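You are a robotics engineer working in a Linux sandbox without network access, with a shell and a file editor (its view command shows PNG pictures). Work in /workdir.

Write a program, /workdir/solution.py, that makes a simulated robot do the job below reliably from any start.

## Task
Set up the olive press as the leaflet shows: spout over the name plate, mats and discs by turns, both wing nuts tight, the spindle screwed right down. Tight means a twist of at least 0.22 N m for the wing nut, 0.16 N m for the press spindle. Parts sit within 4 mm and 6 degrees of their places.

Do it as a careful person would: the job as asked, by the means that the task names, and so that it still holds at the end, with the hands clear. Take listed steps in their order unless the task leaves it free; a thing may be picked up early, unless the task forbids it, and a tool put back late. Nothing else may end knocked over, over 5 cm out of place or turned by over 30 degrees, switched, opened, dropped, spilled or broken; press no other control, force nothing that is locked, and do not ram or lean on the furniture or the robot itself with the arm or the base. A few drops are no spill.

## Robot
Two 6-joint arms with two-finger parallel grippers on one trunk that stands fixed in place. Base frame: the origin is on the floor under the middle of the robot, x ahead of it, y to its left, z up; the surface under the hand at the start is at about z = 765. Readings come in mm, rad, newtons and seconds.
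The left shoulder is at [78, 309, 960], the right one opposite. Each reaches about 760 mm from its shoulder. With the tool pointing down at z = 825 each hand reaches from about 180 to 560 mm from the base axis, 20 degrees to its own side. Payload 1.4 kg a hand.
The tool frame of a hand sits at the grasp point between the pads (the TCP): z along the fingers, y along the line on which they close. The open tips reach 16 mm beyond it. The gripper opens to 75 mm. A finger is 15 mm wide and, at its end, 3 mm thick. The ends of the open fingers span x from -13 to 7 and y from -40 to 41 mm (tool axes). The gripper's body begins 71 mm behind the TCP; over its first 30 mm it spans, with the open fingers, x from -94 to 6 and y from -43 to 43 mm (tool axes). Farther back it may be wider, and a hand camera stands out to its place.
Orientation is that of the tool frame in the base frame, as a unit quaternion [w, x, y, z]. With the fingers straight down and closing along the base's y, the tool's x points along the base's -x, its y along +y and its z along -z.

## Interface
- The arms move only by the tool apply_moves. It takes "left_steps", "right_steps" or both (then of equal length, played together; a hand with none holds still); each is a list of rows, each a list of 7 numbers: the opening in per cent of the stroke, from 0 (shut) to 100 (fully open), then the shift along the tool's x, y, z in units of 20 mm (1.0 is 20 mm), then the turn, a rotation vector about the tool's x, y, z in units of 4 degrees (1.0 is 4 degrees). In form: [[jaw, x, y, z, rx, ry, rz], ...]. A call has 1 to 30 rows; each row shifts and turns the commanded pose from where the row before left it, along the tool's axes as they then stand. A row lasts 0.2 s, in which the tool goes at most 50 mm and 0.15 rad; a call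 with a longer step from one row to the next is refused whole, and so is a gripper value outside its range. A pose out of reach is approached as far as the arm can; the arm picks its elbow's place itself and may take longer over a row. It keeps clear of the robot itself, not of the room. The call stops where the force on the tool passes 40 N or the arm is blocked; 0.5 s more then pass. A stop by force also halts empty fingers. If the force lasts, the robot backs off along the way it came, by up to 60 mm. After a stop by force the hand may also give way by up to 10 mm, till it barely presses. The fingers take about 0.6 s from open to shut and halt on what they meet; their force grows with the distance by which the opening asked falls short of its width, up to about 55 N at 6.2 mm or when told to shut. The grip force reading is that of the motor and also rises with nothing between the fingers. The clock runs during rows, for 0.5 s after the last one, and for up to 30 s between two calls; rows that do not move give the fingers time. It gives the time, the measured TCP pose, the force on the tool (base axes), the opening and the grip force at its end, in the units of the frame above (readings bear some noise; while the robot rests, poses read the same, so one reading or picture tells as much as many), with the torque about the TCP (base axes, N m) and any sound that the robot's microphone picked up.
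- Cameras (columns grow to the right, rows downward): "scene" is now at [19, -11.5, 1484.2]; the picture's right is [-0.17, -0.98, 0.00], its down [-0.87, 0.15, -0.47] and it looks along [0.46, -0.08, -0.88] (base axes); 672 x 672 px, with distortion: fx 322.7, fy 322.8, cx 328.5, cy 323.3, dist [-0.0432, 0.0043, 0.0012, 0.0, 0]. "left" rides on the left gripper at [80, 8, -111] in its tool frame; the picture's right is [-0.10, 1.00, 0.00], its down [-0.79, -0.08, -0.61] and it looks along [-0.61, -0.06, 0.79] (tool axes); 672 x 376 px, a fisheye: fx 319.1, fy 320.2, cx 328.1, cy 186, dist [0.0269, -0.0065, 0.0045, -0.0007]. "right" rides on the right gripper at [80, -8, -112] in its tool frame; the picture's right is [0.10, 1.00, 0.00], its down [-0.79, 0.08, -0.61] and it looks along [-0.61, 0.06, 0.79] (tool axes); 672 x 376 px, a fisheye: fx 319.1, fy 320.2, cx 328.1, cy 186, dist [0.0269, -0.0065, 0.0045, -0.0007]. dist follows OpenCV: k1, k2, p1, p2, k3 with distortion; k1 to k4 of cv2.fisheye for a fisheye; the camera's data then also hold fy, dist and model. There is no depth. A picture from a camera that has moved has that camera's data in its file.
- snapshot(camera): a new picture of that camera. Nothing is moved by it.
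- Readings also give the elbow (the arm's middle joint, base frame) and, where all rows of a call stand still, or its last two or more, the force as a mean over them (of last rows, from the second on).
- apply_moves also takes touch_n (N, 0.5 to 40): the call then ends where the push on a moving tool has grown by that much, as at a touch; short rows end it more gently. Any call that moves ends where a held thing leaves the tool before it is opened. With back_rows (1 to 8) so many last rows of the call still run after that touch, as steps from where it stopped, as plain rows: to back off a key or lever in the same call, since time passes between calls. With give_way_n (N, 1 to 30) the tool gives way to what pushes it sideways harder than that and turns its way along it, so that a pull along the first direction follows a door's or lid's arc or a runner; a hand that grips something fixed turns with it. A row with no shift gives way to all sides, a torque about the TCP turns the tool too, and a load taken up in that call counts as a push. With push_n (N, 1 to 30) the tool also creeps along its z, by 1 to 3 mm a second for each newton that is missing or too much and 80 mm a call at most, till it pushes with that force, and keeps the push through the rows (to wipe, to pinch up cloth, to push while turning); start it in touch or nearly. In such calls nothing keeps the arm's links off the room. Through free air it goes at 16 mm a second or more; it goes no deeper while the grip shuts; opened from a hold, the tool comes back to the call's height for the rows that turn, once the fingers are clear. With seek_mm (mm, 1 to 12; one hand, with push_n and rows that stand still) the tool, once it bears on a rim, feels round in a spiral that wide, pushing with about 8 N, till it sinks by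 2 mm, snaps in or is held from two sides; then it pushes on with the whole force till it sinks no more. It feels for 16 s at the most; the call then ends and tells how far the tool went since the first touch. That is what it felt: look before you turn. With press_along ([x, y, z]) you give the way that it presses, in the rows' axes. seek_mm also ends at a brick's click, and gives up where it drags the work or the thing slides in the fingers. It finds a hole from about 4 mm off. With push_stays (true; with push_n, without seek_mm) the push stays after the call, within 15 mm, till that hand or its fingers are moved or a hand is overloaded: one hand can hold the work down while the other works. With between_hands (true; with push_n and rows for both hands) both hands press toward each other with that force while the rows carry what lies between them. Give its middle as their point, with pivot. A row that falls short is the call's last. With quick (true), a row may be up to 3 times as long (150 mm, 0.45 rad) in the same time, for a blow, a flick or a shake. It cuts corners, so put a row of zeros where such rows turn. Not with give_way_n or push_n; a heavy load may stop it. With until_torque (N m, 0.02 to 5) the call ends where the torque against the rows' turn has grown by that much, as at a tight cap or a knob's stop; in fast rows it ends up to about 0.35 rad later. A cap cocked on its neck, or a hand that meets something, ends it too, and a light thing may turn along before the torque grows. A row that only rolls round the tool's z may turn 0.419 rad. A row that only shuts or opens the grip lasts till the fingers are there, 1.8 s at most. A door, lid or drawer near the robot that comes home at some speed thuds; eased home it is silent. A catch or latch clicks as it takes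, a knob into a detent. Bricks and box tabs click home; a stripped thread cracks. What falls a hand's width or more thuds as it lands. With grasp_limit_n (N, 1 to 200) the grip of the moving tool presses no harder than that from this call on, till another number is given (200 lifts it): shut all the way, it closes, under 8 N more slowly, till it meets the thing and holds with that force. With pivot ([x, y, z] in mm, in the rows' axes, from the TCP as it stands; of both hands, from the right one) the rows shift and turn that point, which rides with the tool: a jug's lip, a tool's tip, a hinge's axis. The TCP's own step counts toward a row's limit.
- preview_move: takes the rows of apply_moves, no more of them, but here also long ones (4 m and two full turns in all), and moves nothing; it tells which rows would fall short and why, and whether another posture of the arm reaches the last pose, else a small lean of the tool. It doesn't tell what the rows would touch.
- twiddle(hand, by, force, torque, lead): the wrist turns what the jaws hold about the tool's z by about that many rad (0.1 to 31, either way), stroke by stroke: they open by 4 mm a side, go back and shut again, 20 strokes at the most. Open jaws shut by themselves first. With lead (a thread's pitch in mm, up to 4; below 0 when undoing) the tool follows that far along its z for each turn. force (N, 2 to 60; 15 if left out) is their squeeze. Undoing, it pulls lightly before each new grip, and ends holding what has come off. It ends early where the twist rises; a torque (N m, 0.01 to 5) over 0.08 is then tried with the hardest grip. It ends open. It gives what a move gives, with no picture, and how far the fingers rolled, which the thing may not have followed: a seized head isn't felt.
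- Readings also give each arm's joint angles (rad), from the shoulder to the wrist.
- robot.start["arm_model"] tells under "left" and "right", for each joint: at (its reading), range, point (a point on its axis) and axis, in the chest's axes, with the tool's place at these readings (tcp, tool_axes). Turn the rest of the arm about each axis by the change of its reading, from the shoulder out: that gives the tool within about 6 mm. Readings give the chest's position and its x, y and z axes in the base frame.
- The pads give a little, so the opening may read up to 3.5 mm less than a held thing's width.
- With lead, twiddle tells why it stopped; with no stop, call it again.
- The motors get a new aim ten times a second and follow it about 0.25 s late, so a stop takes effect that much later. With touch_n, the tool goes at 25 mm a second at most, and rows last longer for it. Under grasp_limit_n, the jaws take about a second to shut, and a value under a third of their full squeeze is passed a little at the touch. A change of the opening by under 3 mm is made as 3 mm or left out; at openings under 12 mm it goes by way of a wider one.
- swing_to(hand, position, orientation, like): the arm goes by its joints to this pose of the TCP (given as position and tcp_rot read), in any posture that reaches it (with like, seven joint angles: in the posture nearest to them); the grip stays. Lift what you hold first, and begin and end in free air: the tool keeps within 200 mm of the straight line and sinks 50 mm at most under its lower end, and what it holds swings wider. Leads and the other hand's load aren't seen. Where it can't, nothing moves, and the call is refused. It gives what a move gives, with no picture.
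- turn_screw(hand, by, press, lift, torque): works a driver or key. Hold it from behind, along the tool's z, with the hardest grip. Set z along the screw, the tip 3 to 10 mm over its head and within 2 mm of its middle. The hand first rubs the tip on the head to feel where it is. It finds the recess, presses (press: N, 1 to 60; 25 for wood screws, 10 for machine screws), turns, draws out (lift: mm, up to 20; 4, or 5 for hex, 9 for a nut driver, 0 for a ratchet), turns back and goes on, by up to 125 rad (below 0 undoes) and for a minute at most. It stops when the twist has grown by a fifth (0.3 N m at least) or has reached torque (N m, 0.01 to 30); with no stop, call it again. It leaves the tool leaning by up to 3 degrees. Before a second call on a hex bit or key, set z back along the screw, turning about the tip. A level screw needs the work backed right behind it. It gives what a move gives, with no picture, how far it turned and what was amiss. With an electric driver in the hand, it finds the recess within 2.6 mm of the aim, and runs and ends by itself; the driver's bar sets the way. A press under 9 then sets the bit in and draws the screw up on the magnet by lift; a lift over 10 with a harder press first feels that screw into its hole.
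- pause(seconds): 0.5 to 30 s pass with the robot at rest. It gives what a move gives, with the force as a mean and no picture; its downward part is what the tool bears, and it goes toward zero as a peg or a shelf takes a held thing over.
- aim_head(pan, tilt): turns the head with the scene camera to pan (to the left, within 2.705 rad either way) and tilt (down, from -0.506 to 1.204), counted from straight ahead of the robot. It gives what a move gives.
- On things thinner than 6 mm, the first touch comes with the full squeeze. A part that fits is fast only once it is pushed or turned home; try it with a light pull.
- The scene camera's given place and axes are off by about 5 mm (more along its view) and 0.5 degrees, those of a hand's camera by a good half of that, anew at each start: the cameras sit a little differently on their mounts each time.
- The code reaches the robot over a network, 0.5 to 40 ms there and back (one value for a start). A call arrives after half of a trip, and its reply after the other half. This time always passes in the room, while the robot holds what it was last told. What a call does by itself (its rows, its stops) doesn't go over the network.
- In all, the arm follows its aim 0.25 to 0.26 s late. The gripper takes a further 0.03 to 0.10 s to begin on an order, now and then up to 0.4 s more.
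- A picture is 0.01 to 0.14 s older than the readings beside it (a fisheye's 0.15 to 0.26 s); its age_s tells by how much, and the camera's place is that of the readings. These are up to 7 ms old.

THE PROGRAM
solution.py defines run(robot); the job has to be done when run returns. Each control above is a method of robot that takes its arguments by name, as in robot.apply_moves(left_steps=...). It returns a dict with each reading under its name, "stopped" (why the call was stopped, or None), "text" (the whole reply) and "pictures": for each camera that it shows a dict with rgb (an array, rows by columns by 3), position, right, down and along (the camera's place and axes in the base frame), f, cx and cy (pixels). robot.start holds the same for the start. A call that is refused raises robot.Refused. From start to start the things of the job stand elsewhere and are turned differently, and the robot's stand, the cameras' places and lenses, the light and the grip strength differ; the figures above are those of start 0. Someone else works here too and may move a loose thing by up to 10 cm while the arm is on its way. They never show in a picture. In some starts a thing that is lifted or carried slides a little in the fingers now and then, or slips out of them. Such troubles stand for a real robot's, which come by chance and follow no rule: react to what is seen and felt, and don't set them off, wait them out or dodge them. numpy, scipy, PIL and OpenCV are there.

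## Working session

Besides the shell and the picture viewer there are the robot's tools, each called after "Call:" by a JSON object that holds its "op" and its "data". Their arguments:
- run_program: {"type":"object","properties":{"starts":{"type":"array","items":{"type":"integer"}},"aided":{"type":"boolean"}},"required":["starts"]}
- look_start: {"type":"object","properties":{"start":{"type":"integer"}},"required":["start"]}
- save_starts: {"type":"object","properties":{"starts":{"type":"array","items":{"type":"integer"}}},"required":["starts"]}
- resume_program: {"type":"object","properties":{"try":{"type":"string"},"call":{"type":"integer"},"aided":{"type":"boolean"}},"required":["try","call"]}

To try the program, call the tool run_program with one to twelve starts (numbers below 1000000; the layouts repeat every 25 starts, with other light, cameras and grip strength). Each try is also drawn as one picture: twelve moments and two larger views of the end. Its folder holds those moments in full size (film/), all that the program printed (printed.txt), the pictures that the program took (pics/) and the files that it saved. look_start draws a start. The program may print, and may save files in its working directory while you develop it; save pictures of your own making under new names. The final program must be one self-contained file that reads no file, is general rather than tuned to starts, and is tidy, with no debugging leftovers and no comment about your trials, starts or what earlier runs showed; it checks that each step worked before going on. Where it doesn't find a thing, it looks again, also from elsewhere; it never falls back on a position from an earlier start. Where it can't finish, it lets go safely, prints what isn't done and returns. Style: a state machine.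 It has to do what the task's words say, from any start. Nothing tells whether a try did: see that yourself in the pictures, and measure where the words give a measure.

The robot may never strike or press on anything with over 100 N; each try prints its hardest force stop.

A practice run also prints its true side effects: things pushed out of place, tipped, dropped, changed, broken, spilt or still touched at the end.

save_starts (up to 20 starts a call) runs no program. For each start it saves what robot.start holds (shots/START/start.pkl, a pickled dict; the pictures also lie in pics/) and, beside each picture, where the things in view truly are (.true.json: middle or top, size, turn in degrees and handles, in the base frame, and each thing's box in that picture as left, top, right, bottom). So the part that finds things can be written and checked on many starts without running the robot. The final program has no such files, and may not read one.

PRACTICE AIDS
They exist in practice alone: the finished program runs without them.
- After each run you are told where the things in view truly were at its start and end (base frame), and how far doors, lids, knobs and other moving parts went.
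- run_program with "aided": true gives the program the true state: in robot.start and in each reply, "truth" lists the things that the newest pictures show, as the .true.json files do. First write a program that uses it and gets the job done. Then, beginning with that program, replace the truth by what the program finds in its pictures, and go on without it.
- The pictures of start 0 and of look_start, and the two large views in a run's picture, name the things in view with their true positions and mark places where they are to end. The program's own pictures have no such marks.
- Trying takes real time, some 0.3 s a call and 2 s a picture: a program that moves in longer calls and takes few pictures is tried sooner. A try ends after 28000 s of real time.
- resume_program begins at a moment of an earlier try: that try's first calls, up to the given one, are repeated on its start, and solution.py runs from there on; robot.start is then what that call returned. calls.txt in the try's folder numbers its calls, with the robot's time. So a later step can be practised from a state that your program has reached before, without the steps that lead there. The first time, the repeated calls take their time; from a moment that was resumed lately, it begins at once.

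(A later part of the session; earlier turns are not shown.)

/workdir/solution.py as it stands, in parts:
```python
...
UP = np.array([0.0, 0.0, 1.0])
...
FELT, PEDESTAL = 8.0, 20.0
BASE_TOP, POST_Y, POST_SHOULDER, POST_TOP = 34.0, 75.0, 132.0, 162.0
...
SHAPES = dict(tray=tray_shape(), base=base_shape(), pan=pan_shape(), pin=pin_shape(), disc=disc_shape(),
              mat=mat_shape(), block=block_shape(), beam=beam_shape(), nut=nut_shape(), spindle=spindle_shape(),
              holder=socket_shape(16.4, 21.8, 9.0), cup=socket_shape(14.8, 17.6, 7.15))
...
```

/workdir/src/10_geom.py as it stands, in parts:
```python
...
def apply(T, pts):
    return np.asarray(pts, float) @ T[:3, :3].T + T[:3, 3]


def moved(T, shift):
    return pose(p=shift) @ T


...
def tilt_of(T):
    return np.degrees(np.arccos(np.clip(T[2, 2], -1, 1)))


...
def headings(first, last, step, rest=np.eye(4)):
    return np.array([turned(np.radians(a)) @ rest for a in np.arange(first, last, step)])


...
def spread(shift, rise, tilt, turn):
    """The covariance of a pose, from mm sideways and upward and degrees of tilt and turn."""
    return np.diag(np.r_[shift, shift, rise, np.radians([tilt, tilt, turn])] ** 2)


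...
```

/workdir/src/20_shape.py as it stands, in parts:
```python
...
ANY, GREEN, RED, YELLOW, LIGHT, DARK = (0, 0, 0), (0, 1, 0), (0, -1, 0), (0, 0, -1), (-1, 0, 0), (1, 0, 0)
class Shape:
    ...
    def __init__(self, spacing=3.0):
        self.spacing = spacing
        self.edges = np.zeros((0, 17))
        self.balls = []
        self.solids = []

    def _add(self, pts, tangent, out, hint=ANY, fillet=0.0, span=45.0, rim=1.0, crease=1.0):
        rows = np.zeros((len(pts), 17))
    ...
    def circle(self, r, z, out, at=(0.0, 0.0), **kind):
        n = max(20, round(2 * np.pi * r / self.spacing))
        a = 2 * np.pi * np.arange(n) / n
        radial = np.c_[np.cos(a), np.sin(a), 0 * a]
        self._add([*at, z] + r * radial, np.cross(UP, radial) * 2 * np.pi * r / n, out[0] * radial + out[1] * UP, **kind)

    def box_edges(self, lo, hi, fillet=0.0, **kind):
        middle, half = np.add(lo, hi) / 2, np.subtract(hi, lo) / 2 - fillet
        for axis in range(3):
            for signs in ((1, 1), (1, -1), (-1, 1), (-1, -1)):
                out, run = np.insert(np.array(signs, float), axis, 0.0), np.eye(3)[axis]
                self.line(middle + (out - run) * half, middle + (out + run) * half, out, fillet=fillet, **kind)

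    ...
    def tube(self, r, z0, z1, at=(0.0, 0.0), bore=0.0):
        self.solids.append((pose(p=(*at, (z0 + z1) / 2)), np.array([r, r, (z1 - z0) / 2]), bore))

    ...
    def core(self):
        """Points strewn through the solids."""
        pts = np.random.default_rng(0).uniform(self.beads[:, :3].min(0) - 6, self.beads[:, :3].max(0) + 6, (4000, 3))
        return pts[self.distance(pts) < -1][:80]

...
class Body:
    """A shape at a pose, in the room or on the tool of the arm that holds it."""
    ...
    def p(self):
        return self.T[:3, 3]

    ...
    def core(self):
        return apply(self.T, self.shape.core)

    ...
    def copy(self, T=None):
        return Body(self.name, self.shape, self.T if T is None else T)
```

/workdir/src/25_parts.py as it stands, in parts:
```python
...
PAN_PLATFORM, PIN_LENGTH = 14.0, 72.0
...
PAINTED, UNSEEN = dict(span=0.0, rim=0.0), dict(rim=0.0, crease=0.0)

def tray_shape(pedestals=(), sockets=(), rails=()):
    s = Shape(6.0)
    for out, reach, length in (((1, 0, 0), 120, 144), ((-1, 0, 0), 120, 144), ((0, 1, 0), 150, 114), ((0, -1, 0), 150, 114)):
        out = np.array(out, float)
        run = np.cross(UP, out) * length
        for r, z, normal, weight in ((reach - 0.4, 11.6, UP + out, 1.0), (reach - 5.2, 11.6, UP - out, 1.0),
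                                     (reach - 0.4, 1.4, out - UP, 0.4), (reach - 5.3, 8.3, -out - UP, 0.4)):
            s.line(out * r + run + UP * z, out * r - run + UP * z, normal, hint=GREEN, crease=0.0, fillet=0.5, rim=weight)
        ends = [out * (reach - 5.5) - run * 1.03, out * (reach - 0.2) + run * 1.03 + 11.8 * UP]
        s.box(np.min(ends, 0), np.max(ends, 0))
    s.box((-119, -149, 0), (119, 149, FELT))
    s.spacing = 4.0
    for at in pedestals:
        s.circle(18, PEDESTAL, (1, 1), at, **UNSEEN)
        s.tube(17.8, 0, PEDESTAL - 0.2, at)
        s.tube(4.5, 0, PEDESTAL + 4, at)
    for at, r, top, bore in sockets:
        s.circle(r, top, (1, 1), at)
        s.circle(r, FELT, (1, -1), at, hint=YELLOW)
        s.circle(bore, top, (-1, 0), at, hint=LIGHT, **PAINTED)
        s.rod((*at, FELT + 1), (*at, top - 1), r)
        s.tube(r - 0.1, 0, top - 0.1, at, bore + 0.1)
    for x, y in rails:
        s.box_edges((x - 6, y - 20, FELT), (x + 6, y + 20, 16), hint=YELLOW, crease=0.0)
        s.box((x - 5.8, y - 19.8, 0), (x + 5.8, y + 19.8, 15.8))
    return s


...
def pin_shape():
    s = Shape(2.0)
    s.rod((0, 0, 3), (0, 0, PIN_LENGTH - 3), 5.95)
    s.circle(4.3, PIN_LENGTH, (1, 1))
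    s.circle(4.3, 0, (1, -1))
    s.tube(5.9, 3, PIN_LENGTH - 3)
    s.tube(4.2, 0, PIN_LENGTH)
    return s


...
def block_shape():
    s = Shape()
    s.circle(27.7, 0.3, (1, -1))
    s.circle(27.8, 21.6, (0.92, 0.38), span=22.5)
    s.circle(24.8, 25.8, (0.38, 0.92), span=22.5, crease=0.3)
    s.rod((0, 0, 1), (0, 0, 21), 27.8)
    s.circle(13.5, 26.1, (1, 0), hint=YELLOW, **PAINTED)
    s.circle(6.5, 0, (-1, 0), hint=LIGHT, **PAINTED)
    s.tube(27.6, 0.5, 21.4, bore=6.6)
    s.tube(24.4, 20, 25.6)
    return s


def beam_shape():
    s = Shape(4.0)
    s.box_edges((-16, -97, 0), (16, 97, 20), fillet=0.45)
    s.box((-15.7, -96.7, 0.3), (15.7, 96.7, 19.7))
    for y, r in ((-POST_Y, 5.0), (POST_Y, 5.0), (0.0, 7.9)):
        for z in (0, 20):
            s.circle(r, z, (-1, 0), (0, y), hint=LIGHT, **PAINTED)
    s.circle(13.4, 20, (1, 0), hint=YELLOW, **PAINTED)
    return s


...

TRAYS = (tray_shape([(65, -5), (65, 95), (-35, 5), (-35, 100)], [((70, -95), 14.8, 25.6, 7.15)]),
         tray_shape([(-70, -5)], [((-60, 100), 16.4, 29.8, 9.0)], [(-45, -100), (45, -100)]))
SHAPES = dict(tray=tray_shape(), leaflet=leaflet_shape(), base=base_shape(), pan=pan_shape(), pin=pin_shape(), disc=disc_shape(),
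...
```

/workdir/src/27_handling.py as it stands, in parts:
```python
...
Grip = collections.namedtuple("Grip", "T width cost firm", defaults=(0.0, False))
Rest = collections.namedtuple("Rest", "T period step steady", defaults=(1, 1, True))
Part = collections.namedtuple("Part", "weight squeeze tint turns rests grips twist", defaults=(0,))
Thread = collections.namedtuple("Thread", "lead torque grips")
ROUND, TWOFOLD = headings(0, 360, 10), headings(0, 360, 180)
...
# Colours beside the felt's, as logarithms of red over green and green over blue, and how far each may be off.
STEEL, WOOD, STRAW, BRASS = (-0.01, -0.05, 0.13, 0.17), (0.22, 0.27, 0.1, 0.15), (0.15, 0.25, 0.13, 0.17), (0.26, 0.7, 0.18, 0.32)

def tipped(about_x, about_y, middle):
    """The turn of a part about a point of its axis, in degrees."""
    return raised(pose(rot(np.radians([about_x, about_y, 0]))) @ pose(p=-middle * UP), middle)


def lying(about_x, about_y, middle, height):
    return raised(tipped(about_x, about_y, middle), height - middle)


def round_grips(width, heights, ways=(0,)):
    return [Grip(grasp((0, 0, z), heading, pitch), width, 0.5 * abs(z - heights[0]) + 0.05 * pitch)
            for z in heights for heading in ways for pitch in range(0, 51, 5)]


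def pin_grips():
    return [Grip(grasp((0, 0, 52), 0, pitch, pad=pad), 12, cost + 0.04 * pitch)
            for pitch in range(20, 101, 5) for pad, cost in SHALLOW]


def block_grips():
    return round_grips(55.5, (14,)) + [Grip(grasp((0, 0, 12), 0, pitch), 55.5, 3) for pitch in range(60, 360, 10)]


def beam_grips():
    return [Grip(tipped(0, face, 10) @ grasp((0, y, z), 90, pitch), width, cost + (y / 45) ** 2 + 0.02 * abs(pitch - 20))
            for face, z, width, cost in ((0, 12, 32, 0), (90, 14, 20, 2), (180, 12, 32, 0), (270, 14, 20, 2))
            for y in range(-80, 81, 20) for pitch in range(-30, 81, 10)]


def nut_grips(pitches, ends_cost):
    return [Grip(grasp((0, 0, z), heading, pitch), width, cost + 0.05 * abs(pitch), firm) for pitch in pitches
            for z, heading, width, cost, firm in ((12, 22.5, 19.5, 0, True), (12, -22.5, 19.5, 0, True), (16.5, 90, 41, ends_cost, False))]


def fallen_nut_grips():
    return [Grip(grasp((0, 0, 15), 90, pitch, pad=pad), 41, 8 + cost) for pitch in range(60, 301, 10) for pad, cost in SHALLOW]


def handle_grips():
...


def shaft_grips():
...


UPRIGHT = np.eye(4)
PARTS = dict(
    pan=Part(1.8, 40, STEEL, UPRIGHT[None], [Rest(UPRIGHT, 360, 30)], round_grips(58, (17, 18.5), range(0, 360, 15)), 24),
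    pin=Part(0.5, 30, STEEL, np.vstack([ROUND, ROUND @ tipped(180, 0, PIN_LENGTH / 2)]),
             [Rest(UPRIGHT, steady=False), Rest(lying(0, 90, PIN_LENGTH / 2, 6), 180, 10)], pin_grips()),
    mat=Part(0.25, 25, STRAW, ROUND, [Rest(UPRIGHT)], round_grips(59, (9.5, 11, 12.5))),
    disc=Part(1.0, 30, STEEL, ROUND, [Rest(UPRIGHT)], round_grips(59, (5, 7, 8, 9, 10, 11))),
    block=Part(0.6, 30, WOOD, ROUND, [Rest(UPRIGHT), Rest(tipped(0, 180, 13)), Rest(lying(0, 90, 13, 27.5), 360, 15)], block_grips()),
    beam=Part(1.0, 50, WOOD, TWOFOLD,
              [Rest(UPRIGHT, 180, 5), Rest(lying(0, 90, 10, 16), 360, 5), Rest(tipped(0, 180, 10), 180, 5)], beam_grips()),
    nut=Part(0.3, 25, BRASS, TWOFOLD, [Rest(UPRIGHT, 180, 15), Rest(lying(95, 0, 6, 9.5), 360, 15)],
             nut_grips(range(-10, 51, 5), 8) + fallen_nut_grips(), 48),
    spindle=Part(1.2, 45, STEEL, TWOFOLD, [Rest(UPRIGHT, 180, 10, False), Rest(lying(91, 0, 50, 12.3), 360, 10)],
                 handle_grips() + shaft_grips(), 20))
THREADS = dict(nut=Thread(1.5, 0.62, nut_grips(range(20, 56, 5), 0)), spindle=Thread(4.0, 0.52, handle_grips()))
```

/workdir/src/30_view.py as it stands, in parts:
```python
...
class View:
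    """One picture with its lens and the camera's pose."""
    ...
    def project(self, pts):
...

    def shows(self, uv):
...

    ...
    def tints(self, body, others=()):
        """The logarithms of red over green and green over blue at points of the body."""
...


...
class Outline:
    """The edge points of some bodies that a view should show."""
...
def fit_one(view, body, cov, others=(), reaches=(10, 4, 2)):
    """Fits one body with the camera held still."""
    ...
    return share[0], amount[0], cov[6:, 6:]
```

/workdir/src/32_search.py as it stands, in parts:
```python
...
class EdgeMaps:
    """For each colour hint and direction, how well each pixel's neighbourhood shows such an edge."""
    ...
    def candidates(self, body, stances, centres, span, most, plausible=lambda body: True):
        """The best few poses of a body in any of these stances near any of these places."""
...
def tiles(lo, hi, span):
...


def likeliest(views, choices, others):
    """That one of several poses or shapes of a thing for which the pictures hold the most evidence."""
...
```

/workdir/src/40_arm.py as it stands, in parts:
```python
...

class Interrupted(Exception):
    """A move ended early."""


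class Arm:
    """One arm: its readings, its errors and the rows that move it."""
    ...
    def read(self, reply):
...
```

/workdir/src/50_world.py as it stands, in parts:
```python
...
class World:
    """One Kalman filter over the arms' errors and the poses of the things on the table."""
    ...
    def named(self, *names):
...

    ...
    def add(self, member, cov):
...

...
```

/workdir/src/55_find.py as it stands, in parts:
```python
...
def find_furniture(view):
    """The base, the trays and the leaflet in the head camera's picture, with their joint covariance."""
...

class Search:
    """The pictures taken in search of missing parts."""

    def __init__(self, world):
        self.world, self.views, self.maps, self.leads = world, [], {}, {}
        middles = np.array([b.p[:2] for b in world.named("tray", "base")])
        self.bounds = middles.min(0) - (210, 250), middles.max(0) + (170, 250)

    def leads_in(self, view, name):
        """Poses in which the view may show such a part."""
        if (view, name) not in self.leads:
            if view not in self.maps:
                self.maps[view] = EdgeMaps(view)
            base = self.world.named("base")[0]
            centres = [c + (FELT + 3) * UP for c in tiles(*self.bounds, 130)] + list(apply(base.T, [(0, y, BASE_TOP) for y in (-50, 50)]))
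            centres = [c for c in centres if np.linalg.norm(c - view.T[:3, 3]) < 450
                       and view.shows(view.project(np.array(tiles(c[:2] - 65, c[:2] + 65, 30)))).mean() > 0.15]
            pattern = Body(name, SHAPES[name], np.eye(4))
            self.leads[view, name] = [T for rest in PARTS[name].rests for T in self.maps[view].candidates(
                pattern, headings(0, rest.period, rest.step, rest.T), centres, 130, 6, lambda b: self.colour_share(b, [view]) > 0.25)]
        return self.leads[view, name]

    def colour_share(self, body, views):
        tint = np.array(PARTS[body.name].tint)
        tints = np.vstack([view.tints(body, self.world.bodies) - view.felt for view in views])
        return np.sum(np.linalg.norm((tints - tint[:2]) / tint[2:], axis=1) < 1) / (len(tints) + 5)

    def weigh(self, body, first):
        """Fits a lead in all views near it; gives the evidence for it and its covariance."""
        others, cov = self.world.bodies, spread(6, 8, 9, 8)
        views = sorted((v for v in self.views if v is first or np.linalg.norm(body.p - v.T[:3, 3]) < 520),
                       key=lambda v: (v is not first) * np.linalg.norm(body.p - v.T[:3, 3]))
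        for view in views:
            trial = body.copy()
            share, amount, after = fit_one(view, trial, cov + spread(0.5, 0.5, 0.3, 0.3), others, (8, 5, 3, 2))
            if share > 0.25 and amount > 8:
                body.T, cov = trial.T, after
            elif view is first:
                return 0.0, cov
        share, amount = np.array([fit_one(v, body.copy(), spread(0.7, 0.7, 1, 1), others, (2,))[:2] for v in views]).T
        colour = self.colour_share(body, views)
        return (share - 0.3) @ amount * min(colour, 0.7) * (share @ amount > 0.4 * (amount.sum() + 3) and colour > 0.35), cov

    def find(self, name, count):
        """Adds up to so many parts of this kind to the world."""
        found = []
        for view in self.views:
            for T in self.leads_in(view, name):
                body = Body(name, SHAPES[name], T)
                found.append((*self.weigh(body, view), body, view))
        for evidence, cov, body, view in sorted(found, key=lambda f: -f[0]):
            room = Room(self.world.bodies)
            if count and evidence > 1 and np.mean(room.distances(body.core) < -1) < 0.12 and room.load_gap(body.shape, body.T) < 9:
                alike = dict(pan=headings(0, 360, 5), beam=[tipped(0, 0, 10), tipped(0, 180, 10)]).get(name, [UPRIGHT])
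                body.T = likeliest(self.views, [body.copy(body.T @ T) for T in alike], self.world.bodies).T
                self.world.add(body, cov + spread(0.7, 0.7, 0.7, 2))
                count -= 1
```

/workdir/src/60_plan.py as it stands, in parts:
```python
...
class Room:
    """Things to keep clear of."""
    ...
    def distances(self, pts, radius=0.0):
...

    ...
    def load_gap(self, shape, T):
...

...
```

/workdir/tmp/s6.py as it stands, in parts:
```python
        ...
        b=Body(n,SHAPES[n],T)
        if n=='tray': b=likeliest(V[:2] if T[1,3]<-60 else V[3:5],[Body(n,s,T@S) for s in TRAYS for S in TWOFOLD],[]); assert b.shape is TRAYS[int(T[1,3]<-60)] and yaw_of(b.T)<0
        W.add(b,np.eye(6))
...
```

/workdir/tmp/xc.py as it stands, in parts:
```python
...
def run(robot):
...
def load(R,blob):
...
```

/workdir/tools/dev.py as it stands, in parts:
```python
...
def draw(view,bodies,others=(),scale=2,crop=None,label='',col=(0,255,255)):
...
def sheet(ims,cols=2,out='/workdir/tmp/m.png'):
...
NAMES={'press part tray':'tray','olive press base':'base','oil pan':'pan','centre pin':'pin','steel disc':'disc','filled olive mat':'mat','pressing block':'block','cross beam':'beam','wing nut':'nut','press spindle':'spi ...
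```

View /workdir/tmp/m.png

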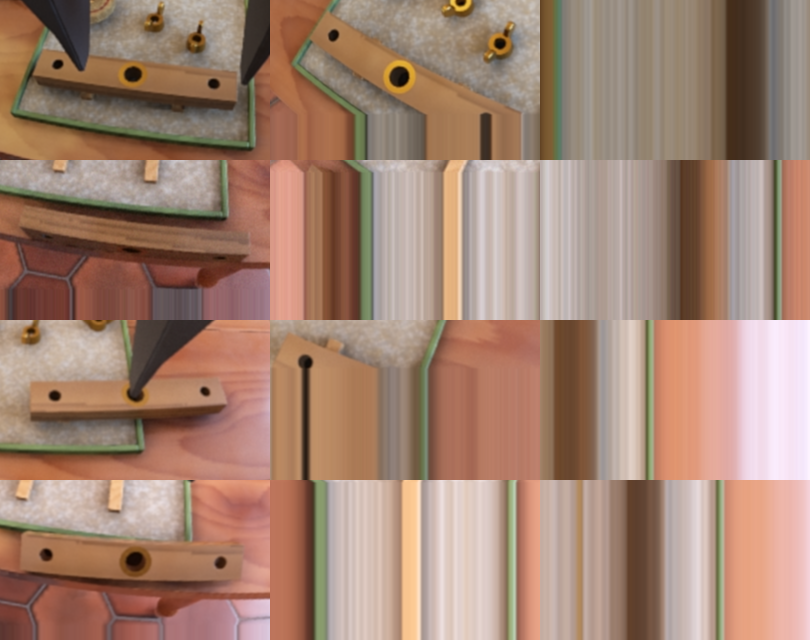

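```bash
cd /workdir && python - <<'E'
import re
def sub(f,a,b):
    s=open(f).read(); assert a in s,(f,a); open(f,'w').write(s.replace(a,b))
f='src/25_parts.py'
sub(f,"""    s.box_edges((-16, -97, 0), (16, 97, 20), fillet=0.45)
""","""    s.box_edges((-16, -97, 0), (16, 97, 20), fillet=0.45)
    s.edges[s.edges[:, 4] != 0, 14:16] = 0.4
""")
sub(f,"s.circle(r, z, (-1, 0), (0, y), hint=LIGHT, **PAINTED)","s.circle(r, z, (-1, 0), (0, y), hint=LIGHT, crease=2.0, **PAINTED)")
sub(f,"s.circle(13.4, 20, (1, 0), hint=YELLOW, **PAINTED)","s.circle(13.4, 20, (1, 0), **PAINTED)")
sub(f,"(x + 6, y + 20, 16), hint=YELLOW, crease=0.0)","(x + 6, y + 20, 16), **UNSEEN)")
sub(f,"""    s.circle(4.3, PIN_LENGTH, (1, 1))
    s.circle(4.3, 0, (1, -1))""","""    s.circle(4.3, PIN_LENGTH, (1, 1), rim=2.5)
    s.circle(4.3, 0, (1, -1), rim=2.5)""")
sub('src/40_arm.py','''class Interrupted(Exception):
    """A move ended early."""


''','')
E
cat > tools/sub.py <<'E'
def sub(f,a,b):
    f=f if '/' in f else __import__('glob').glob('/workdir/src/%s*'%f)[0]
    s=open(f).read(); assert s.count(a)==1,(f,s.count(a),a); open(f,'w').write(s.replace(a,b))
E
sed -i 's/V\[:2\] if T\[1,3\]<-60 else V\[3:5\]/V[:3] if T[1,3]<-60 else V[3:6]/' tmp/s6.py
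export OMP_NUM_THREADS=1; (python tmp/s6.py 0 > tmp/o0 2>&1 & python tmp/s6.py 1 > tmp/o1 2>&1; wait); cat tmp/o0 tmp/o1
```

```text
start25 |pan 87(1,0) |mat 39(0,1) 24(2,2) 20(1,2) |spindle 20(3,-2) |nut 12(1,3) 11(1,4) |block 18(1,1) |beam 75(1,0) |disc 23(1,1) 17(1,0) |pin 21(224,90)  FALSE: pin 7 [602. 465. 776.] t47
start28 |pan 89(1,0) |mat 45(1,1) 24(1,1) 23(2,2) |spindle 31(2,4) |nut 12(0,2) 10(1,2) |block 21(1,1) |beam 24(2,1) |disc 21(1,1) 21(2,1) |pin 14(222,89)  FALSE: pan 3 [ 669. -187.  775.] pin 10 [626. 109. 774.] disc 2 [ 203. -537.  775.] block 7 [ 242. -307.  819.] t42
start30 |pan 94(1,1) |mat 50(0,0) 30(1,1) 15(2,2) |spindle 22(2,3) |nut 10(0,2) 8(1,3) |block 23(1,1) |beam |disc 27(1,1) 25(1,1) |pin 11(219,94)  FALSE: pan 5 [752. 148. 773.] pin 10 [724. 160. 773.] disc 7 [572. 174. 784.] t45
start37 |pan 101(1,1) |mat 49(1,1) 27(1,1) 22(1,2) |spindle 29(2,5) |nut 11(1,3) 8(2,4) |block 25(1,1) |beam 34(3,-15) |disc 27(2,1) 26(1,2) |pin 12(220,93)  FALSE: pan 6 [645.  95. 771.] pin 10 [620. 118. 773.] t41
start41 |pan 115(1,0) |mat 47(0,1) 29(2,2) 27(1,1) |spindle 31(1,4) |nut 14(1,1) 10(1,5) |block 25(1,1) |beam 59(0,-0) |disc 24(1,1) 24(1,2) |pin 16(229,93)  FALSE: pin 10 [609. 318. 778.] beam 9 [ 488. -467.  790.] spindle 6 [ 679. -182.  821.] t39
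start45 |pan 70(1,0) |mat 41(1,1) 32(1,2) 26(1,2) |spindle 17(1,-2) |nut 12(1,3) 4(4,1) |block 25(0,1) |beam 65(1,-1) |disc 27(1,1) 27(1,1) |pin 11(298,93)  FALSE: pan 2 [677. -78. 780.] pin 9 [336. 136. 806.] beam 9 [ 439. -518.  788.] spindle 4 [ 634. -196.  820.] t39
start26 |pan 92(1,0) |mat 35(1,1) 24(2,1) 20(0,1) |spindle 31(2,4) |nut 14(0,2) 13(0,1) |block 17(3,178) |beam 78(1,1) |disc 28(1,1) 26(2,1) |pin 17(235,89)  FALSE: pan 5 [ 685. -202.  776.] pin 9 [634.  92. 776.] nut 5 [ 464. -324.  782.] spindle 5 [ 654. -224.  816.] t49
start29 |pan 68(1,0) |mat 41(0,1) 31(1,2) 19(1,1) |spindle 32(3,-4) |nut 13(1,5) 7(0,-1) |block 17(1,1) |beam 66(1,0) |disc 22(2,2) 20(1,0) |pin 15(217,92)  FALSE: pin 7 [599. 465. 777.] beam 6 [ 438. -517.  791.] t44
start36 |pan 86(1,1) |mat 42(1,1) 23(2,1) 19(1,1) |spindle 29(2,4) |nut 9(1,3) 4(7,9) |block 14(1,1) |beam 47(1,1) |disc 26(1,1) 25(1,1) |pin 11(225,95)  FALSE: pin 9 [624.  94. 775.] spindle 4 [ 614. -224.  820.] t44
start38 |pan 84(1,0) |mat 43(0,1) 28(2,2) 24(0,1) |spindle 20(1,2) |nut 13(0,3) 11(1,1) |block 27(0,0) |beam 55(0,0) |disc 25(1,1) 17(2,0) |pin 17(231,93)  FALSE: pan 3 [ 690. -192.  778.] pin 10 [585. 465. 780.] block 5 [ 452. -441.  809.] spindle 5 [ 649. -221.  825.] t41
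start44 |pan 109(1,0) |mat 51(1,1) 28(1,2) 23(1,2) |spindle 35(1,3) |nut 11(0,2) 9(1,5) |block 18(2,1) |beam 70(1,1) |disc 23(1,1) 22(1,1) |pin 10(431,96)  FALSE: pan 12 [680. 465. 786.] pin 9 [671. 132. 774.] disc 4 [671. 465. 772.] t39
start46 |pan 54(2,0) |mat 39(1,1) 31(1,1) 22(0,1) |spindle 28(1,-2) |nut 13(1,2) 12(1,1) |block 29(1,1) |beam 41(1,0) |disc 27(1,1) 26(1,1) |pin 20(235,89)  FALSE: pin 10 [629. 116. 774.] spindle 5 [ 637. -201.  816.] t37
```

```bash
cd /workdir && cat > tmp/s8.py <<'E'
exec(open('/workdir/tools/dev.py').read())
def lview(d):
    v=View(d['pic']); v.T=d['T']; v.free=np.unpackbits(d['free']).reshape(v.free.shape); return v
ims=[]
for s,kinds in ((30,('pin','beam')),(26,('pin','block')),(36,('nut',))):
    L=pickle.load(open('runs/019_start%d/log.pkl'%s,'rb')); V=[lview(d) for d in L[1:]]; tr=L[0]['truth']; W=World([])
    F,cov=find_furniture(View(L[0]['pic']))
    for n,T in L[6]['bodies']:
        b=Body(n,SHAPES[n],T)
        if n=='tray': b=likeliest(V[:3] if T[1,3]<-60 else V[3:6],[Body(n,s,T@S) for s in TRAYS for S in TWOFOLD],[])
        W.add(b,np.eye(6))
    W.add(F[3].copy(moved(F[3].T,W.named('base')[0].p-F[0].p)),np.eye(6))
    for v in V: v.felt=np.median(np.vstack([v.tints(b) for b in W.named('tray')]),0)
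    S=Search(W); S.views=V
    for k in kinds:
        R=[]
        for v in V:
            for T in S.leads_in(v,k):
                b=Body(k,SHAPES[k],T); R.append((S.weigh(b,v)[0],b,v))
        R.sort(key=lambda r:-r[0])
        d=lambda b:min(np.linalg.norm(b.core.mean(0)-t['centre']) for t in tr if NAMES.get(t['name'])==k)
        sel=R[:2]+[r for r in R[2:] if d(r[1])<15][:2]
        for i,(e,b,v) in enumerate(sel):
            print(s,k,'%.1f'%e,b.core.mean(0).round(),'d%.0f t%.0f'%(d(b),tilt_of(b.T)),'col %.2f'%S.colour_share(b,V),[tuple(np.round(fit_one(u,b.copy(),spread(.7,.7,1,1),W.bodies,(2,))[:2],2).tolist()) for u in V])
            if i in(0,2): ims.append(draw(v,[b],W.bodies,scale=2,crop=(v.project(b.core.mean(0)),55),label='%d %s'%(s,k)))
sheet(ims,5)
E
python tmp/s8.py
```

```text
30 pin 12.0 [488.  -1. 780.] d205 t88 col 0.88 [(0.77, 10.7), (0.75, 9.12), (0.56, 3.8), (0.7, 9.07), (0.66, 9.12), (0.42, 1.77)]
30 pin 11.7 [479. -26. 790.] d221 t94 col 0.62 [(0.57, 25.0), (0.48, 21.22), (0.08, 2.96), (0.54, 24.12), (0.39, 21.88), (0.44, 8.43)]
30 pin 5.8 [380. 173. 808.] d2 t1 col 0.50 [(0.48, 11.61), (0.31, 9.11), (0.0, 0.0), (0.14, 0.49), (0.64, 28.02), (0.0, 0.0)]
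30 beam -0.0 [ 611. -206.  787.] d286 t6 col 0.17 [(0.37, 45.3), (0.17, 66.83), (0.13, 119.88), (0.38, 36.47), (0.17, 25.16), (0.19, 42.56)]
30 beam -0.0 [ 611. -205.  787.] d286 t4 col 0.11 [(0.32, 46.13), (0.18, 66.58), (0.13, 118.91), (0.39, 31.89), (0.25, 31.8), (0.19, 41.99)]
30 beam 0.0 [ 374. -358.  788.] d9 t177 col 0.23 [(0.64, 94.57), (0.69, 28.0), (0.0, 0.0), (0.56, 10.65), (0.0, 0.0), (0.0, 0.0)]
30 beam 0.0 [ 374. -358.  788.] d9 t177 col 0.23 [(0.64, 94.57), (0.69, 27.99), (0.0, 0.0), (0.56, 10.65), (0.0, 0.0), (0.0, 0.0)]
26 pin 17.3 [446. -80. 793.] d237 t89 col 0.67 [(0.46, 25.26), (0.63, 23.77), (0.38, 16.81), (0.4, 22.92), (0.48, 20.36), (0.5, 32.45)]
26 pin 16.1 [455. -55. 779.] d222 t86 col 0.71 [(0.79, 10.08), (0.77, 8.51), (0.75, 8.94), (0.71, 8.67), (0.64, 7.32), (0.7, 10.07)]
26 pin 7.4 [330. 126. 808.] d2 t2 col 0.69 [(0.56, 12.21), (0.37, 7.67), (0.0, 0.0), (0.64, 11.09), (0.62, 27.88), (0.0, 0.0)]
26 pin 7.3 [330. 126. 807.] d2 t1 col 0.69 [(0.59, 12.17), (0.36, 7.42), (0.0, 0.0), (0.63, 11.3), (0.62, 27.7), (0.0, 0.0)]
26 block 17.5 [ 640. -352.  775.] d3 t178 col 0.33 [(0.7, 24.94), (0.55, 45.45), (0.61, 50.93), (0.48, 26.39), (0.56, 22.94), (0.51, 28.16)]
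26 block 17.1 [ 639. -352.  776.] d3 t177 col 0.32 [(0.71, 24.85), (0.55, 44.4), (0.6, 51.29), (0.48, 26.49), (0.57, 23.01), (0.51, 28.04)]
26 block 15.5 [ 639. -352.  779.] d1 t1 col 0.33 [(0.67, 22.77), (0.63, 53.32), (0.66, 63.48), (0.48, 26.19), (0.5, 22.89), (0.5, 28.76)]
26 block 14.9 [ 640. -352.  778.] d0 t1 col 0.31 [(0.67, 22.85), (0.63, 53.01), (0.67, 62.68), (0.48, 26.14), (0.48, 22.86), (0.48, 28.72)]
36 nut 9.2 [ 391. -331.  781.] d3 t3 col 0.47 [(0.54, 27.06), (0.5, 33.72), (0.0, 0.0), (0.33, 17.02), (0.29, 16.53), (0.0, 0.0)]
36 nut 9.2 [ 392. -330.  781.] d3 t5 col 0.42 [(0.54, 26.97), (0.5, 33.27), (0.0, 0.0), (0.32, 17.08), (0.28, 16.52), (0.0, 0.0)]
36 nut 9.1 [ 391. -331.  781.] d3 t3 col 0.48 [(0.55, 27.1), (0.49, 33.65), (0.0, 0.0), (0.33, 17.03), (0.29, 16.55), (0.0, 0.0)]
36 nut 9.1 [ 392. -330.  781.] d3 t3 col 0.43 [(0.55, 26.78), (0.49, 33.63), (0.0, 0.0), (0.32, 17.19), (0.29, 16.55), (0.0, 0.0)]
```

View /workdir/tmp/m.png

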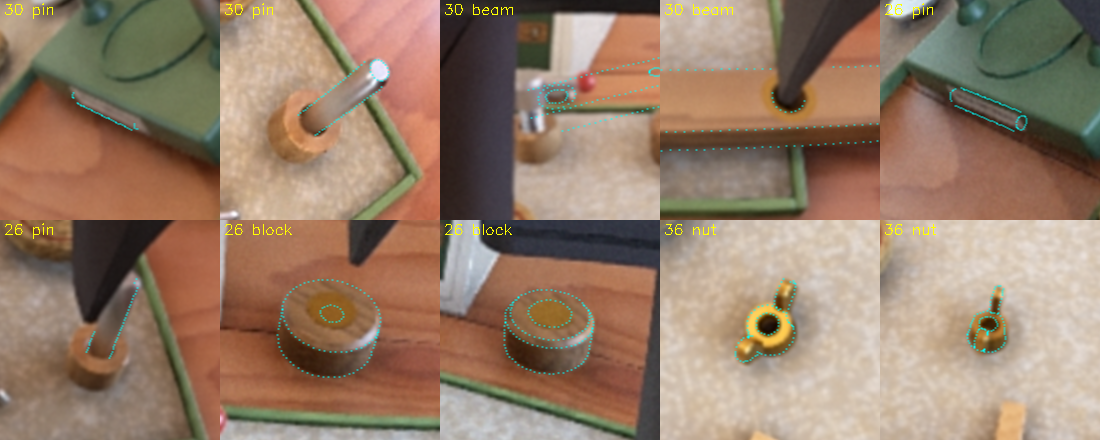

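```bash
cd /workdir && python - <<'E'
exec(open('tools/sub.py').read())
sub('25',"s.circle(6.5, 0, (-1, 0), hint=LIGHT, **PAINTED)\n    s.tube(27.6","s.circle(6.5, 0, (-1, 0), hint=LIGHT, crease=3.0, **PAINTED)\n    s.tube(27.6")
sub('27','"T period step steady"','"T evidence period step steady"')
sub('27',"(0.22, 0.27, 0.1, 0.15)","(0.22, 0.27, 0.15, 0.22)")
s=open('src/27_handling.py').read(); s=s[:s.index('UPRIGHT = np.eye(4)')]+'''UPRIGHT = np.eye(4)
PARTS = dict(
    pan=Part(1.8, 40, STEEL, UPRIGHT[None], [Rest(UPRIGHT, 22, 360, 30)], round_grips(58, (17, 18.5), range(0, 360, 15)), 24),
    mat=Part(0.25, 25, STRAW, ROUND, [Rest(UPRIGHT, 10)], round_grips(59, (9.5, 11, 12.5))),
    spindle=Part(1.2, 45, STEEL, TWOFOLD, [Rest(UPRIGHT, 10, 180, 10, False), Rest(lying(91, 0, 50, 12.3), 10, 360, 10)],
                 handle_grips() + shaft_grips(), 20),
    nut=Part(0.3, 25, BRASS, TWOFOLD, [Rest(UPRIGHT, 4, 180, 15), Rest(lying(95, 0, 6, 9.5), 6, 360, 15)],
             nut_grips(range(-10, 51, 5), 8) + fallen_nut_grips(), 48),
    block=Part(0.6, 30, WOOD, ROUND, [Rest(UPRIGHT, 10), Rest(tipped(0, 180, 13), 11), Rest(lying(0, 90, 13, 27.5), 14, 360, 15)],
               block_grips()),
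    beam=Part(1.0, 50, WOOD, TWOFOLD,
              [Rest(UPRIGHT, 16, 180, 5), Rest(lying(0, 90, 10, 16), 16, 360, 5), Rest(tipped(0, 180, 10), 16, 180, 5)], beam_grips()),
    disc=Part(1.0, 30, STEEL, ROUND, [Rest(UPRIGHT, 11)], round_grips(59, (5, 7, 8, 9, 10, 11))),
    pin=Part(0.5, 30, STEEL, np.vstack([ROUND, ROUND @ tipped(180, 0, PIN_LENGTH / 2)]),
             [Rest(UPRIGHT, 2.5, steady=False), Rest(lying(0, 90, PIN_LENGTH / 2, 6), 14, 180, 10)], pin_grips()))
THREADS = dict(nut=Thread(1.5, 0.62, nut_grips(range(20, 56, 5), 0)), spindle=Thread(4.0, 0.52, handle_grips()))
'''
open('src/27_handling.py','w').write(s)
s=open('src/55_find.py').read(); s=s[:s.index('class Search')]+'''class Search:
    """The pictures taken in search of missing parts."""

    def __init__(self, world):
        self.world, self.views, self.maps, self.leads = world, [], {}, {}
        middles = np.array([b.p[:2] for b in world.named("tray", "base")])
        self.bounds = middles.min(0) - (210, 250), middles.max(0) + (170, 250)

    def add(self, view):
        """Keeps a view, without the edges that the trays, the base and the leaflet explain."""
        felt = np.vstack([view.tints(tray) for tray in self.world.named("tray")])
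        if len(felt) < 10:
            return
        view.felt = np.median(felt, 0)
        known = Outline(view, self.world.named("tray", "base", "leaflet"))
        dashes = known.uv[:, None] + np.array([-4.0, 4.0])[:, None] * known.run[:, None]
        cv2.polylines(view.free, list(dashes.round().astype(np.int32)), False, 0, 2)
        self.views.append(view)

    def leads_in(self, view, name):
        """Poses in which the view may show such a part, each with the evidence that it needs."""
        if (view, name) not in self.leads:
            if view not in self.maps:
                self.maps[view] = EdgeMaps(view)
            base = self.world.named("base")[0]
            centres = [c + (FELT + 3) * UP for c in tiles(*self.bounds, 130)] + list(apply(base.T, [(0, y, BASE_TOP) for y in (-50, 50)]))
            centres = [c for c in centres if np.linalg.norm(c - view.T[:3, 3]) < 450
                       and view.shows(view.project(np.array(tiles(c[:2] - 65, c[:2] + 65, 30)))).mean() > 0.15]
            pattern = Body(name, SHAPES[name], np.eye(4))
            self.leads[view, name] = [(T, rest.evidence) for rest in PARTS[name].rests for T in self.maps[view].candidates(
                pattern, headings(0, rest.period, rest.step, rest.T), centres, 130, 6, lambda b: self.colour_share(b, [view]) > 0.2)]
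        return self.leads[view, name]

    def colour_share(self, body, views):
        tint = np.array(PARTS[body.name].tint)
        tints = np.vstack([view.tints(body, self.world.bodies) - view.felt for view in views])
        return np.sum(np.linalg.norm((tints - tint[:2]) / tint[2:], axis=1) < 1) / (len(tints) + 5)

    def weigh(self, body, first):
        """Fits a lead in all views near it; gives the evidence for it and its covariance."""
        others, cov = self.world.bodies, spread(6, 8, 12, 8)
        views = sorted((v for v in self.views if v is first or np.linalg.norm(body.p - v.T[:3, 3]) < 520),
                       key=lambda v: (v is not first) * np.linalg.norm(body.p - v.T[:3, 3]))
        for view in views:
            trial = body.copy()
            share, amount, after = fit_one(view, trial, cov + spread(0.5, 0.5, 0.3, 0.3), others, (8, 5, 3, 2))
            if share > 0.25 and amount > 8:
                body.T, cov = trial.T, after
            elif view is first:
                return 0.0, cov
        share, amount = np.array([fit_one(v, body.copy(), spread(0.7, 0.7, 1, 1), others, (2,))[:2] for v in views]).T
        colour = self.colour_share(body, views)
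        return (share - 0.3) @ amount * min(colour + 0.2, 0.7) * (share @ amount > 0.4 * (amount.sum() + 3) and colour > 0.25), cov

    def find(self, name, count):
        """Adds up to so many parts of this kind to the world."""
        found = []
        for view in self.views if count else ():
            for T, needed in self.leads_in(view, name):
                body = Body(name, SHAPES[name], T)
                evidence, cov = self.weigh(body, view)
                found.append((evidence / needed, cov, body))
        for evidence, cov, body in sorted(found, key=lambda f: -f[0]):
            room = Room(self.world.bodies)
            if count and evidence > 1 and np.mean(room.distances(body.core) < -1) < 0.12 and room.load_gap(body.shape, body.T) < 9:
                alike = dict(pan=headings(0, 360, 5), beam=[tipped(0, a, 10) for a in range(0, 360, 15)]).get(name, [UPRIGHT])
                body.T = likeliest(self.views, [body.copy(body.T @ T) for T in alike], self.world.bodies).T
                self.world.add(body, cov + spread(0.7, 0.7, 2, 2))
                count -= 1
'''
open('src/55_find.py','w').write(s)
sub('tmp/s6.py',"""    for v in V: v.felt=np.median(np.vstack([v.tints(b) for b in W.named('tray')]),0)
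    S=Search(W); S.views=V;""","    S=Search(W); [S.add(v) for v in V];")
E
export OMP_NUM_THREADS=1; (python tmp/s6.py 0 > tmp/o0 2>&1 & python tmp/s6.py 1 > tmp/o1 2>&1; wait); cat tmp/o0 tmp/o1
```

```text
start25 |pan 87(1,0) |mat 30(0,1) 21(2,1) 18(1,1) |spindle 15(3,-2) |nut 12(1,3) 11(1,4) |block 28(1,1) |beam 70(1,0) |disc 23(0,1) 16(1,0) |pin 4(373,4)  FALSE: pin 3 [346. 132. 810.] t38
start28 |pan 89(1,0) |mat 36(0,0) 21(1,1) 18(2,1) |spindle |nut 12(0,2) 11(1,2) |block 32(0,1) |beam 25(2,1) |disc 21(1,1) 18(1,1) |pin 4(364,2)  FALSE: pin 3 [344. 125. 806.] t38
start30 |pan 94(1,1) |mat 40(0,1) 28(1,1) 13(2,1) |spindle |nut 10(0,2) 9(1,3) |block 25(1,1) |beam 31(2,1) |disc 27(1,1) 22(1,1) |pin 4(2,1)  FALSE: t39
start37 |pan 101(1,1) |mat 39(1,0) 25(1,1) 18(2,1) |spindle |nut 11(1,4) 8(2,5) |block 29(1,1) |beam 31(0,-0) |disc 26(1,2) 24(2,1) |pin 4(2,1)  FALSE: pin 4 [636. -92. 808.] t39
start41 |pan 107(1,0) |mat 36(0,1) 24(1,1) 23(2,1) |spindle |nut 14(1,1) 10(1,6) |block 30(1,1) |beam 45(0,-1) |disc 24(1,2) 22(1,1) |pin 5(386,3)  FALSE: pin 4 [378. 177. 809.] t35
start45 |pan 95(1,0) |mat 31(0,1) 27(1,1) 24(1,1) |spindle |nut 12(0,2) |block 37(0,1) |beam 45(0,-0) |disc 27(1,0) 25(1,1) |pin 5(3,1)  FALSE: pin 5 [488. 141. 828.] t43
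start26 |pan 92(1,0) |mat 28(0,1) 19(2,0) 18(0,0) |spindle |nut 14(0,2) 13(0,1) |block 26(1,1) |beam 73(1,1) |disc 26(2,1) 26(1,1) |pin 4(3,1)  FALSE: nut 7 [ 465. -324.  781.] pin 4 [220. -27. 808.] t38
start29 |pan 94(1,0) |mat 33(0,1) 25(2,1) 16(1,0) |spindle 19(3,-6) |nut 13(1,5) 6(0,1) |block 26(1,1) |beam 61(1,1) |disc 22(2,2) 19(1,0) |pin 5(4,2)  FALSE: pin 2 [ 377. -408.  808.] t40
start36 |pan 86(1,1) |mat 34(0,0) 19(2,1) 18(1,0) |spindle |nut 9(1,5) |block 25(1,1) |beam 37(1,0) |disc 25(1,1) 24(1,1) |pin 3(2,1)  FALSE: t39
start38 |pan 110(1,0) |mat 36(0,1) 23(2,1) 21(0,1) |spindle 13(1,1) |nut 13(0,3) 12(1,3) |block 29(1,0) |beam 38(0,0) |disc 25(1,1) 15(3,1) |pin 4(4,1)  FALSE: pin 3 [671. -76. 809.] t40
start44 |pan 106(1,0) |mat 42(1,1) 26(1,1) 18(2,1) |spindle |nut 12(0,1) 10(1,6) |block 27(1,0) |beam 68(1,1) |disc 22(1,1) 22(1,1) |pin 4(392,5)  FALSE: pin 3 [332. 133. 809.] t35
start46 |pan 82(1,0) |mat 31(1,1) 25(1,1) 19(0,1) |spindle |nut 13(1,3) 12(1,1) |block 32(1,1) |beam 55(1,0) |disc 26(1,1) 25(1,1) |pin 4(3,1)  FALSE: pin 4 [652. -94. 808.] t44
```

```bash
cd /workdir && python - <<'E'
exec(open('tools/sub.py').read())
sub('55','''        """Keeps a view, without the edges that the trays, the base and the leaflet explain."""
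        felt = np.vstack([view.tints(tray) for tray in self.world.named("tray")])
        if len(felt) < 10:
            return
        view.felt = np.median(felt, 0)
        known = Outline(view, self.world.named("tray", "base", "leaflet"))
        dashes = known.uv[:, None] + np.array([-4.0, 4.0])[:, None] * known.run[:, None]
        cv2.polylines(view.free, list(dashes.round().astype(np.int32)), False, 0, 2)
        self.views.append(view)
''','''        felt = np.vstack([view.tints(tray) for tray in self.world.named("tray")])
        if len(felt) > 10:
            view.felt = np.median(felt, 0)
            self.views.append(view)
''')
sub('55','''            self.leads[view, name] = [(T, rest.evidence) for rest in PARTS[name].rests for T in self.maps[view].candidates(
                pattern, headings(0, rest.period, rest.step, rest.T), centres, 130, 6, lambda b: self.colour_share(b, [view]) > 0.2)]
''','''            self.leads[view, name] = [(T, rest.evidence) for rest in PARTS[name].rests for T in self.maps[view].candidates(
                pattern, headings(0, rest.period, rest.step, rest.T), centres, 130, 6, lambda b: self.colour_share(b, [view]) > 0.2)]
            for tray in self.world.named("tray"):
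                if name in tray.shape.sockets:
                    foot = apply(tray.T, tray.shape.sockets[name])
                    stances = [pattern.copy(moved(T, foot)) for T in headings(0, PARTS[name].rests[0].period, 10)]
                    self.leads[view, name].append((likeliest([view], stances, self.world.bodies).T, 2.5))
''')
sub('25','''def tray_shape(pedestals=(), sockets=(), rails=()):''','''def tray_shape(pedestals=(), rails=(), **sockets):''')
sub('25','''    for at, r, top, bore in sockets:
''','''    for name, (at, r, top, bore) in sockets.items():
        s.sockets[name] = (*at, FELT)
''')
sub('25','''(-35, 100)], [((70, -95), 14.8, 25.6, 7.15)]),''','''(-35, 100)], pin=((70, -95), 14.8, 25.6, 7.15)),''')
sub('25','''[((-60, 100), 16.4, 29.8, 9.0)], [(-45, -100), (45, -100)]))''','''[(-45, -100), (45, -100)], spindle=((-60, 100), 16.4, 29.8, 9.0)))''')
sub('20','''        self.solids = []
''','''        self.solids = []
        self.sockets = {}
''')
sub('27','Rest(UPRIGHT, 2.5, steady=False), Rest(lying(0, 90, PIN_LENGTH / 2, 6), 14,','Rest(UPRIGHT, 12, steady=False), Rest(lying(0, 90, PIN_LENGTH / 2, 6), 20,')
E
export OMP_NUM_THREADS=1; (python tmp/s6.py 0 > tmp/o0 2>&1 & python tmp/s6.py 1 > tmp/o1 2>&1; wait); cat tmp/o0 tmp/o1 | sed 's/|pan.*|spindle/spindle/; s/|block.*|pin/pin/'
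```

```text
start25 spindle 30(3,-2) |nut 12(1,3) 11(1,4) pin 8(0,1)  FALSE: t49
start28 spindle 32(2,4) |nut 12(0,2) 11(1,2) pin 9(1,2)  FALSE: t50
start30 spindle 26(2,4) |nut 10(0,2) 9(1,3) pin 8(4,2)  FALSE: t49
start37 spindle 29(2,5) |nut 11(1,4) 8(2,5) pin 8(1,1)  FALSE: t48
start41 spindle 31(1,4) |nut 14(1,1) 10(1,6) pin 11(1,1)  FALSE: t52
start45 spindle 26(1,-2) |nut 12(0,2) 4(4,2) pin 10(1,1)  FALSE: pin 20 [445. -77. 794.] t54
start26 spindle 31(2,4) |nut 14(0,2) 13(0,1) pin 11(2,3)  FALSE: nut 7 [ 465. -324.  781.] t50
start29 spindle 32(3,-5) |nut 13(1,5) 7(0,1) pin 9(1,1)  FALSE: t51
start36 spindle 29(2,4) |nut 9(1,5) pin 6(1,1)  FALSE: t48
start38 spindle 20(1,2) |nut 13(0,3) 12(1,3) pin 9(1,0)  FALSE: t49
start44 spindle 30(1,4) |nut 12(0,1) 10(1,6) pin 7(6,3)  FALSE: t52
start46 spindle 28(1,-2) |nut 13(1,3) 12(1,1) pin 8(2,2)  FALSE: t53
```

```bash
cd /workdir && ls runs/016_start10/pics | head -5; ls runs/016_start10; sed -n 1,3p runs/016_start10/calls.txt | cut -c1-200; ls -t tmp/*.py | head -30; grep -l until_torque tmp/*.py; grep -h STOP runs/*/log.txt | cut -c1-220 | sort -u -k3 | head
```

```text
400_right.json
400_right.png
404_right.json
404_right.png
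408_right.json
calls.txt
film
film.png
log.pkl
log.txt
pics
printed.txt
solution.py
state31.pkl
state68.pkl
1 4.2 s apply_moves
2 5.6 s apply_moves
3 5.6 s snapshot
tmp/s6.py
tmp/s8.py
tmp/s7.py
tmp/s5.py
tmp/s4.py
tmp/s3.py
tmp/s2.py
tmp/s1.py
tmp/v4.py
tmp/v3.py
tmp/v2.py
tmp/v1.py
tmp/x19.py
tmp/x18.py
tmp/x17.py
tmp/x16.py
tmp/lay.py
tmp/x15.py
tmp/x14.py
tmp/x13.py
tmp/xc.py
tmp/x12.py
tmp/t6.py
tmp/t5.py
tmp/t4.py
tmp/x11.py
tmp/x10.py
tmp/ekf_test.py
tmp/fr.py
tmp/em.py
[17]STOP 54 stopped in row 6 (right hand): the force on the tool passed its limit at 41 N (the readings are from after the stop); the commanded pose is now the measured one
```

```bash
cd /workdir && for f in 15 16 17 18; do echo "== $f $(wc -c < tmp/x$f.py)"; done; cut -c1-260 tmp/x17.py | head -30
```

```text
== 15 2070
== 16 1079
== 17 1285
== 18 865
def main(R):
    r=Arm(R,'right'); l=Arm(R,'left'); l.sweep(l.joints(PARK['left'])[0],rest=1)
    def T_(p,hd,pi,ln=0): return grasp(p,hd,pi,lean=ln)
    P=[([400,-300,950],0,10),([400,-300,950],60,10),([400,-300,950],90,10),([400,-300,950],105,10),([400,-300,950],115,10),([400,-300,950],-90,10),([400,-300,950],-105,10),([400,-300,950],-115,10),
       ([531,-280,900],99,38),([531,-280,920],99,38),([545,-280,920],90,38),([555,-280,920],90,38),([500,-280,920],90,60),([500,-280,920],90,75),([500,-300,920],0,20),([540,-300,920],0,20),([565,-300,920],0,20),([580,-300,920],0,20),([588,-300,920],0,20),
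       ([560,-300,960],0,60),([560,-300,960],0,90),([560,-300,980],0,100),([560,-300,960],90,0,45),([560,-300,960],90,0,-45),([260,-300,900],0,0),([230,-300,880],90,0),([200,-300,880],0,-10),([400,-300,950],0,10)]
    for a in P:
        q,spare=joints_for('right',T_(*a))
        if spare<0 or np.any(q<LIMITS[:,0]) or np.any(q>LIMITS[:,1]): print(a,'skip',spare,np.degrees(q)); continue
        r.sweep(q,rest=1); r.shake()
        print(a,'spare %.0f'%spare,np.degrees(q).round(),'dq',np.degrees(r.q-q),'dT',difference(r.reading,T_(*a))*U6)
        t=[x for x in R.last['text'].split('\n') if not x.startswith(('left_','right_','clock','chest','head'))]
        print('    ',t)
```

```bash
cd /workdir && grep -l "strain" tmp/x*.py; cut -c1-330 tmp/x16.py; tail -12 runs/016_start10/log.txt | cut -c1-200
```

```text
tmp/x13.py
tmp/x14.py
tmp/x15.py
tmp/x16.py
def main(R):
    W,r,l=load(R,BLOB); B=W.named('base')[0]
    spot=lambda:apply(B.T,[0,-75,0]); name='nut'
    def t():
        R.snapshot('right'); return min(tr(R,name),key=lambda t:-t[0][2],default=None)
    r.line(raised(r.aim,26)); r.settle(r.aim); nut=W.named('nut')[-1]; nut.T=turned(np.radians(t()[1]),spot()+152*UP)
    sp=W.named('spindle')[0]; name='spindle'; y0=np.degrees(yaw_of(sp.T)); print(y0)
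    G=grasp((0,0,53),180,38)
    pick(R,W,r,sp,G,25,30,1.2,spare=16,above=20,lift=30); spot=lambda:B.p; k=dict(heading=70)
    travel(r,rm(W),upright(r,spot()+164*UP,**k)); r.settle(upright(r,spot()+160*UP,**k)); see_held(R,W,r,'hover',True); r.settle(upright(r,spot()+157*UP,**k)); save(R,W)
    for z in(153,150,147,144,141):
        r.line(upright(r,spot()+z*UP,**k),3); r.shake(.6); print(z,where(r)-spot(),r.opening,t())
    z=where(r)[2]-765
    for hd in range(60,-21,-10):
        q=r.goal=r.joints(upright(r,spot()+z*UP,heading=hd))[0]; r.send([q+r.strain(q,(0,0,-2),at=[1,0,7])]); print(hd,where(r)-spot(),r.torque[2],t())
    release(R,W,r,50,20); save(R,W)
141 [  1.27  -0.45 146.31] 23.0 ([511.0, -60.0, 943.0], -116.0, 0, [912.0, 973.0])
60 [  0.67  -0.95 145.76] 0.11 ([511.0, -60.0, 943.0], -125.0, 0, [912.0, 973.0])
50 [  0.8   -2.06 145.52] 0.07 ([511.0, -60.0, 942.0], -135.0, 0, [912.0, 973.0])
40 [  0.53  -1.93 145.39] 0.13 ([511.0, -60.0, 942.0], -145.0, 0, [912.0, 973.0])
30 [  0.25  -1.46 146.42] 0.13 ([511.0, -60.0, 942.0], -155.0, 0, [912.0, 973.0])
20 [ -0.17  -1.24 146.23] 0.07 ([511.0, -60.0, 942.0], -165.0, 0, [911.0, 972.0])
10 [ -0.22  -0.73 145.12] 0.11 ([511.0, -60.0, 942.0], -176.0, 0, [911.0, 972.0])
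0 [ -0.17  -1.15 145.21] 0.07 ([511.0, -60.0, 942.0], 174.0, 0, [911.0, 972.0])
-10 [ -0.07  -1.15 145.05] 0.05 ([511.0, -60.0, 942.0], 164.0, 0, [911.0, 972.0])
-20 [ -0.59  -0.11 144.37] 0.06 ([511.0, -60.0, 941.0], 154.0, 0, [911.0, 972.0])
[19] put spindle [ -1.83   0.07 145.93] tilt 0.7 ([511.0, -60.0, 941.0], 154.0, 0, [911.0, 972.0])
calls 68
```

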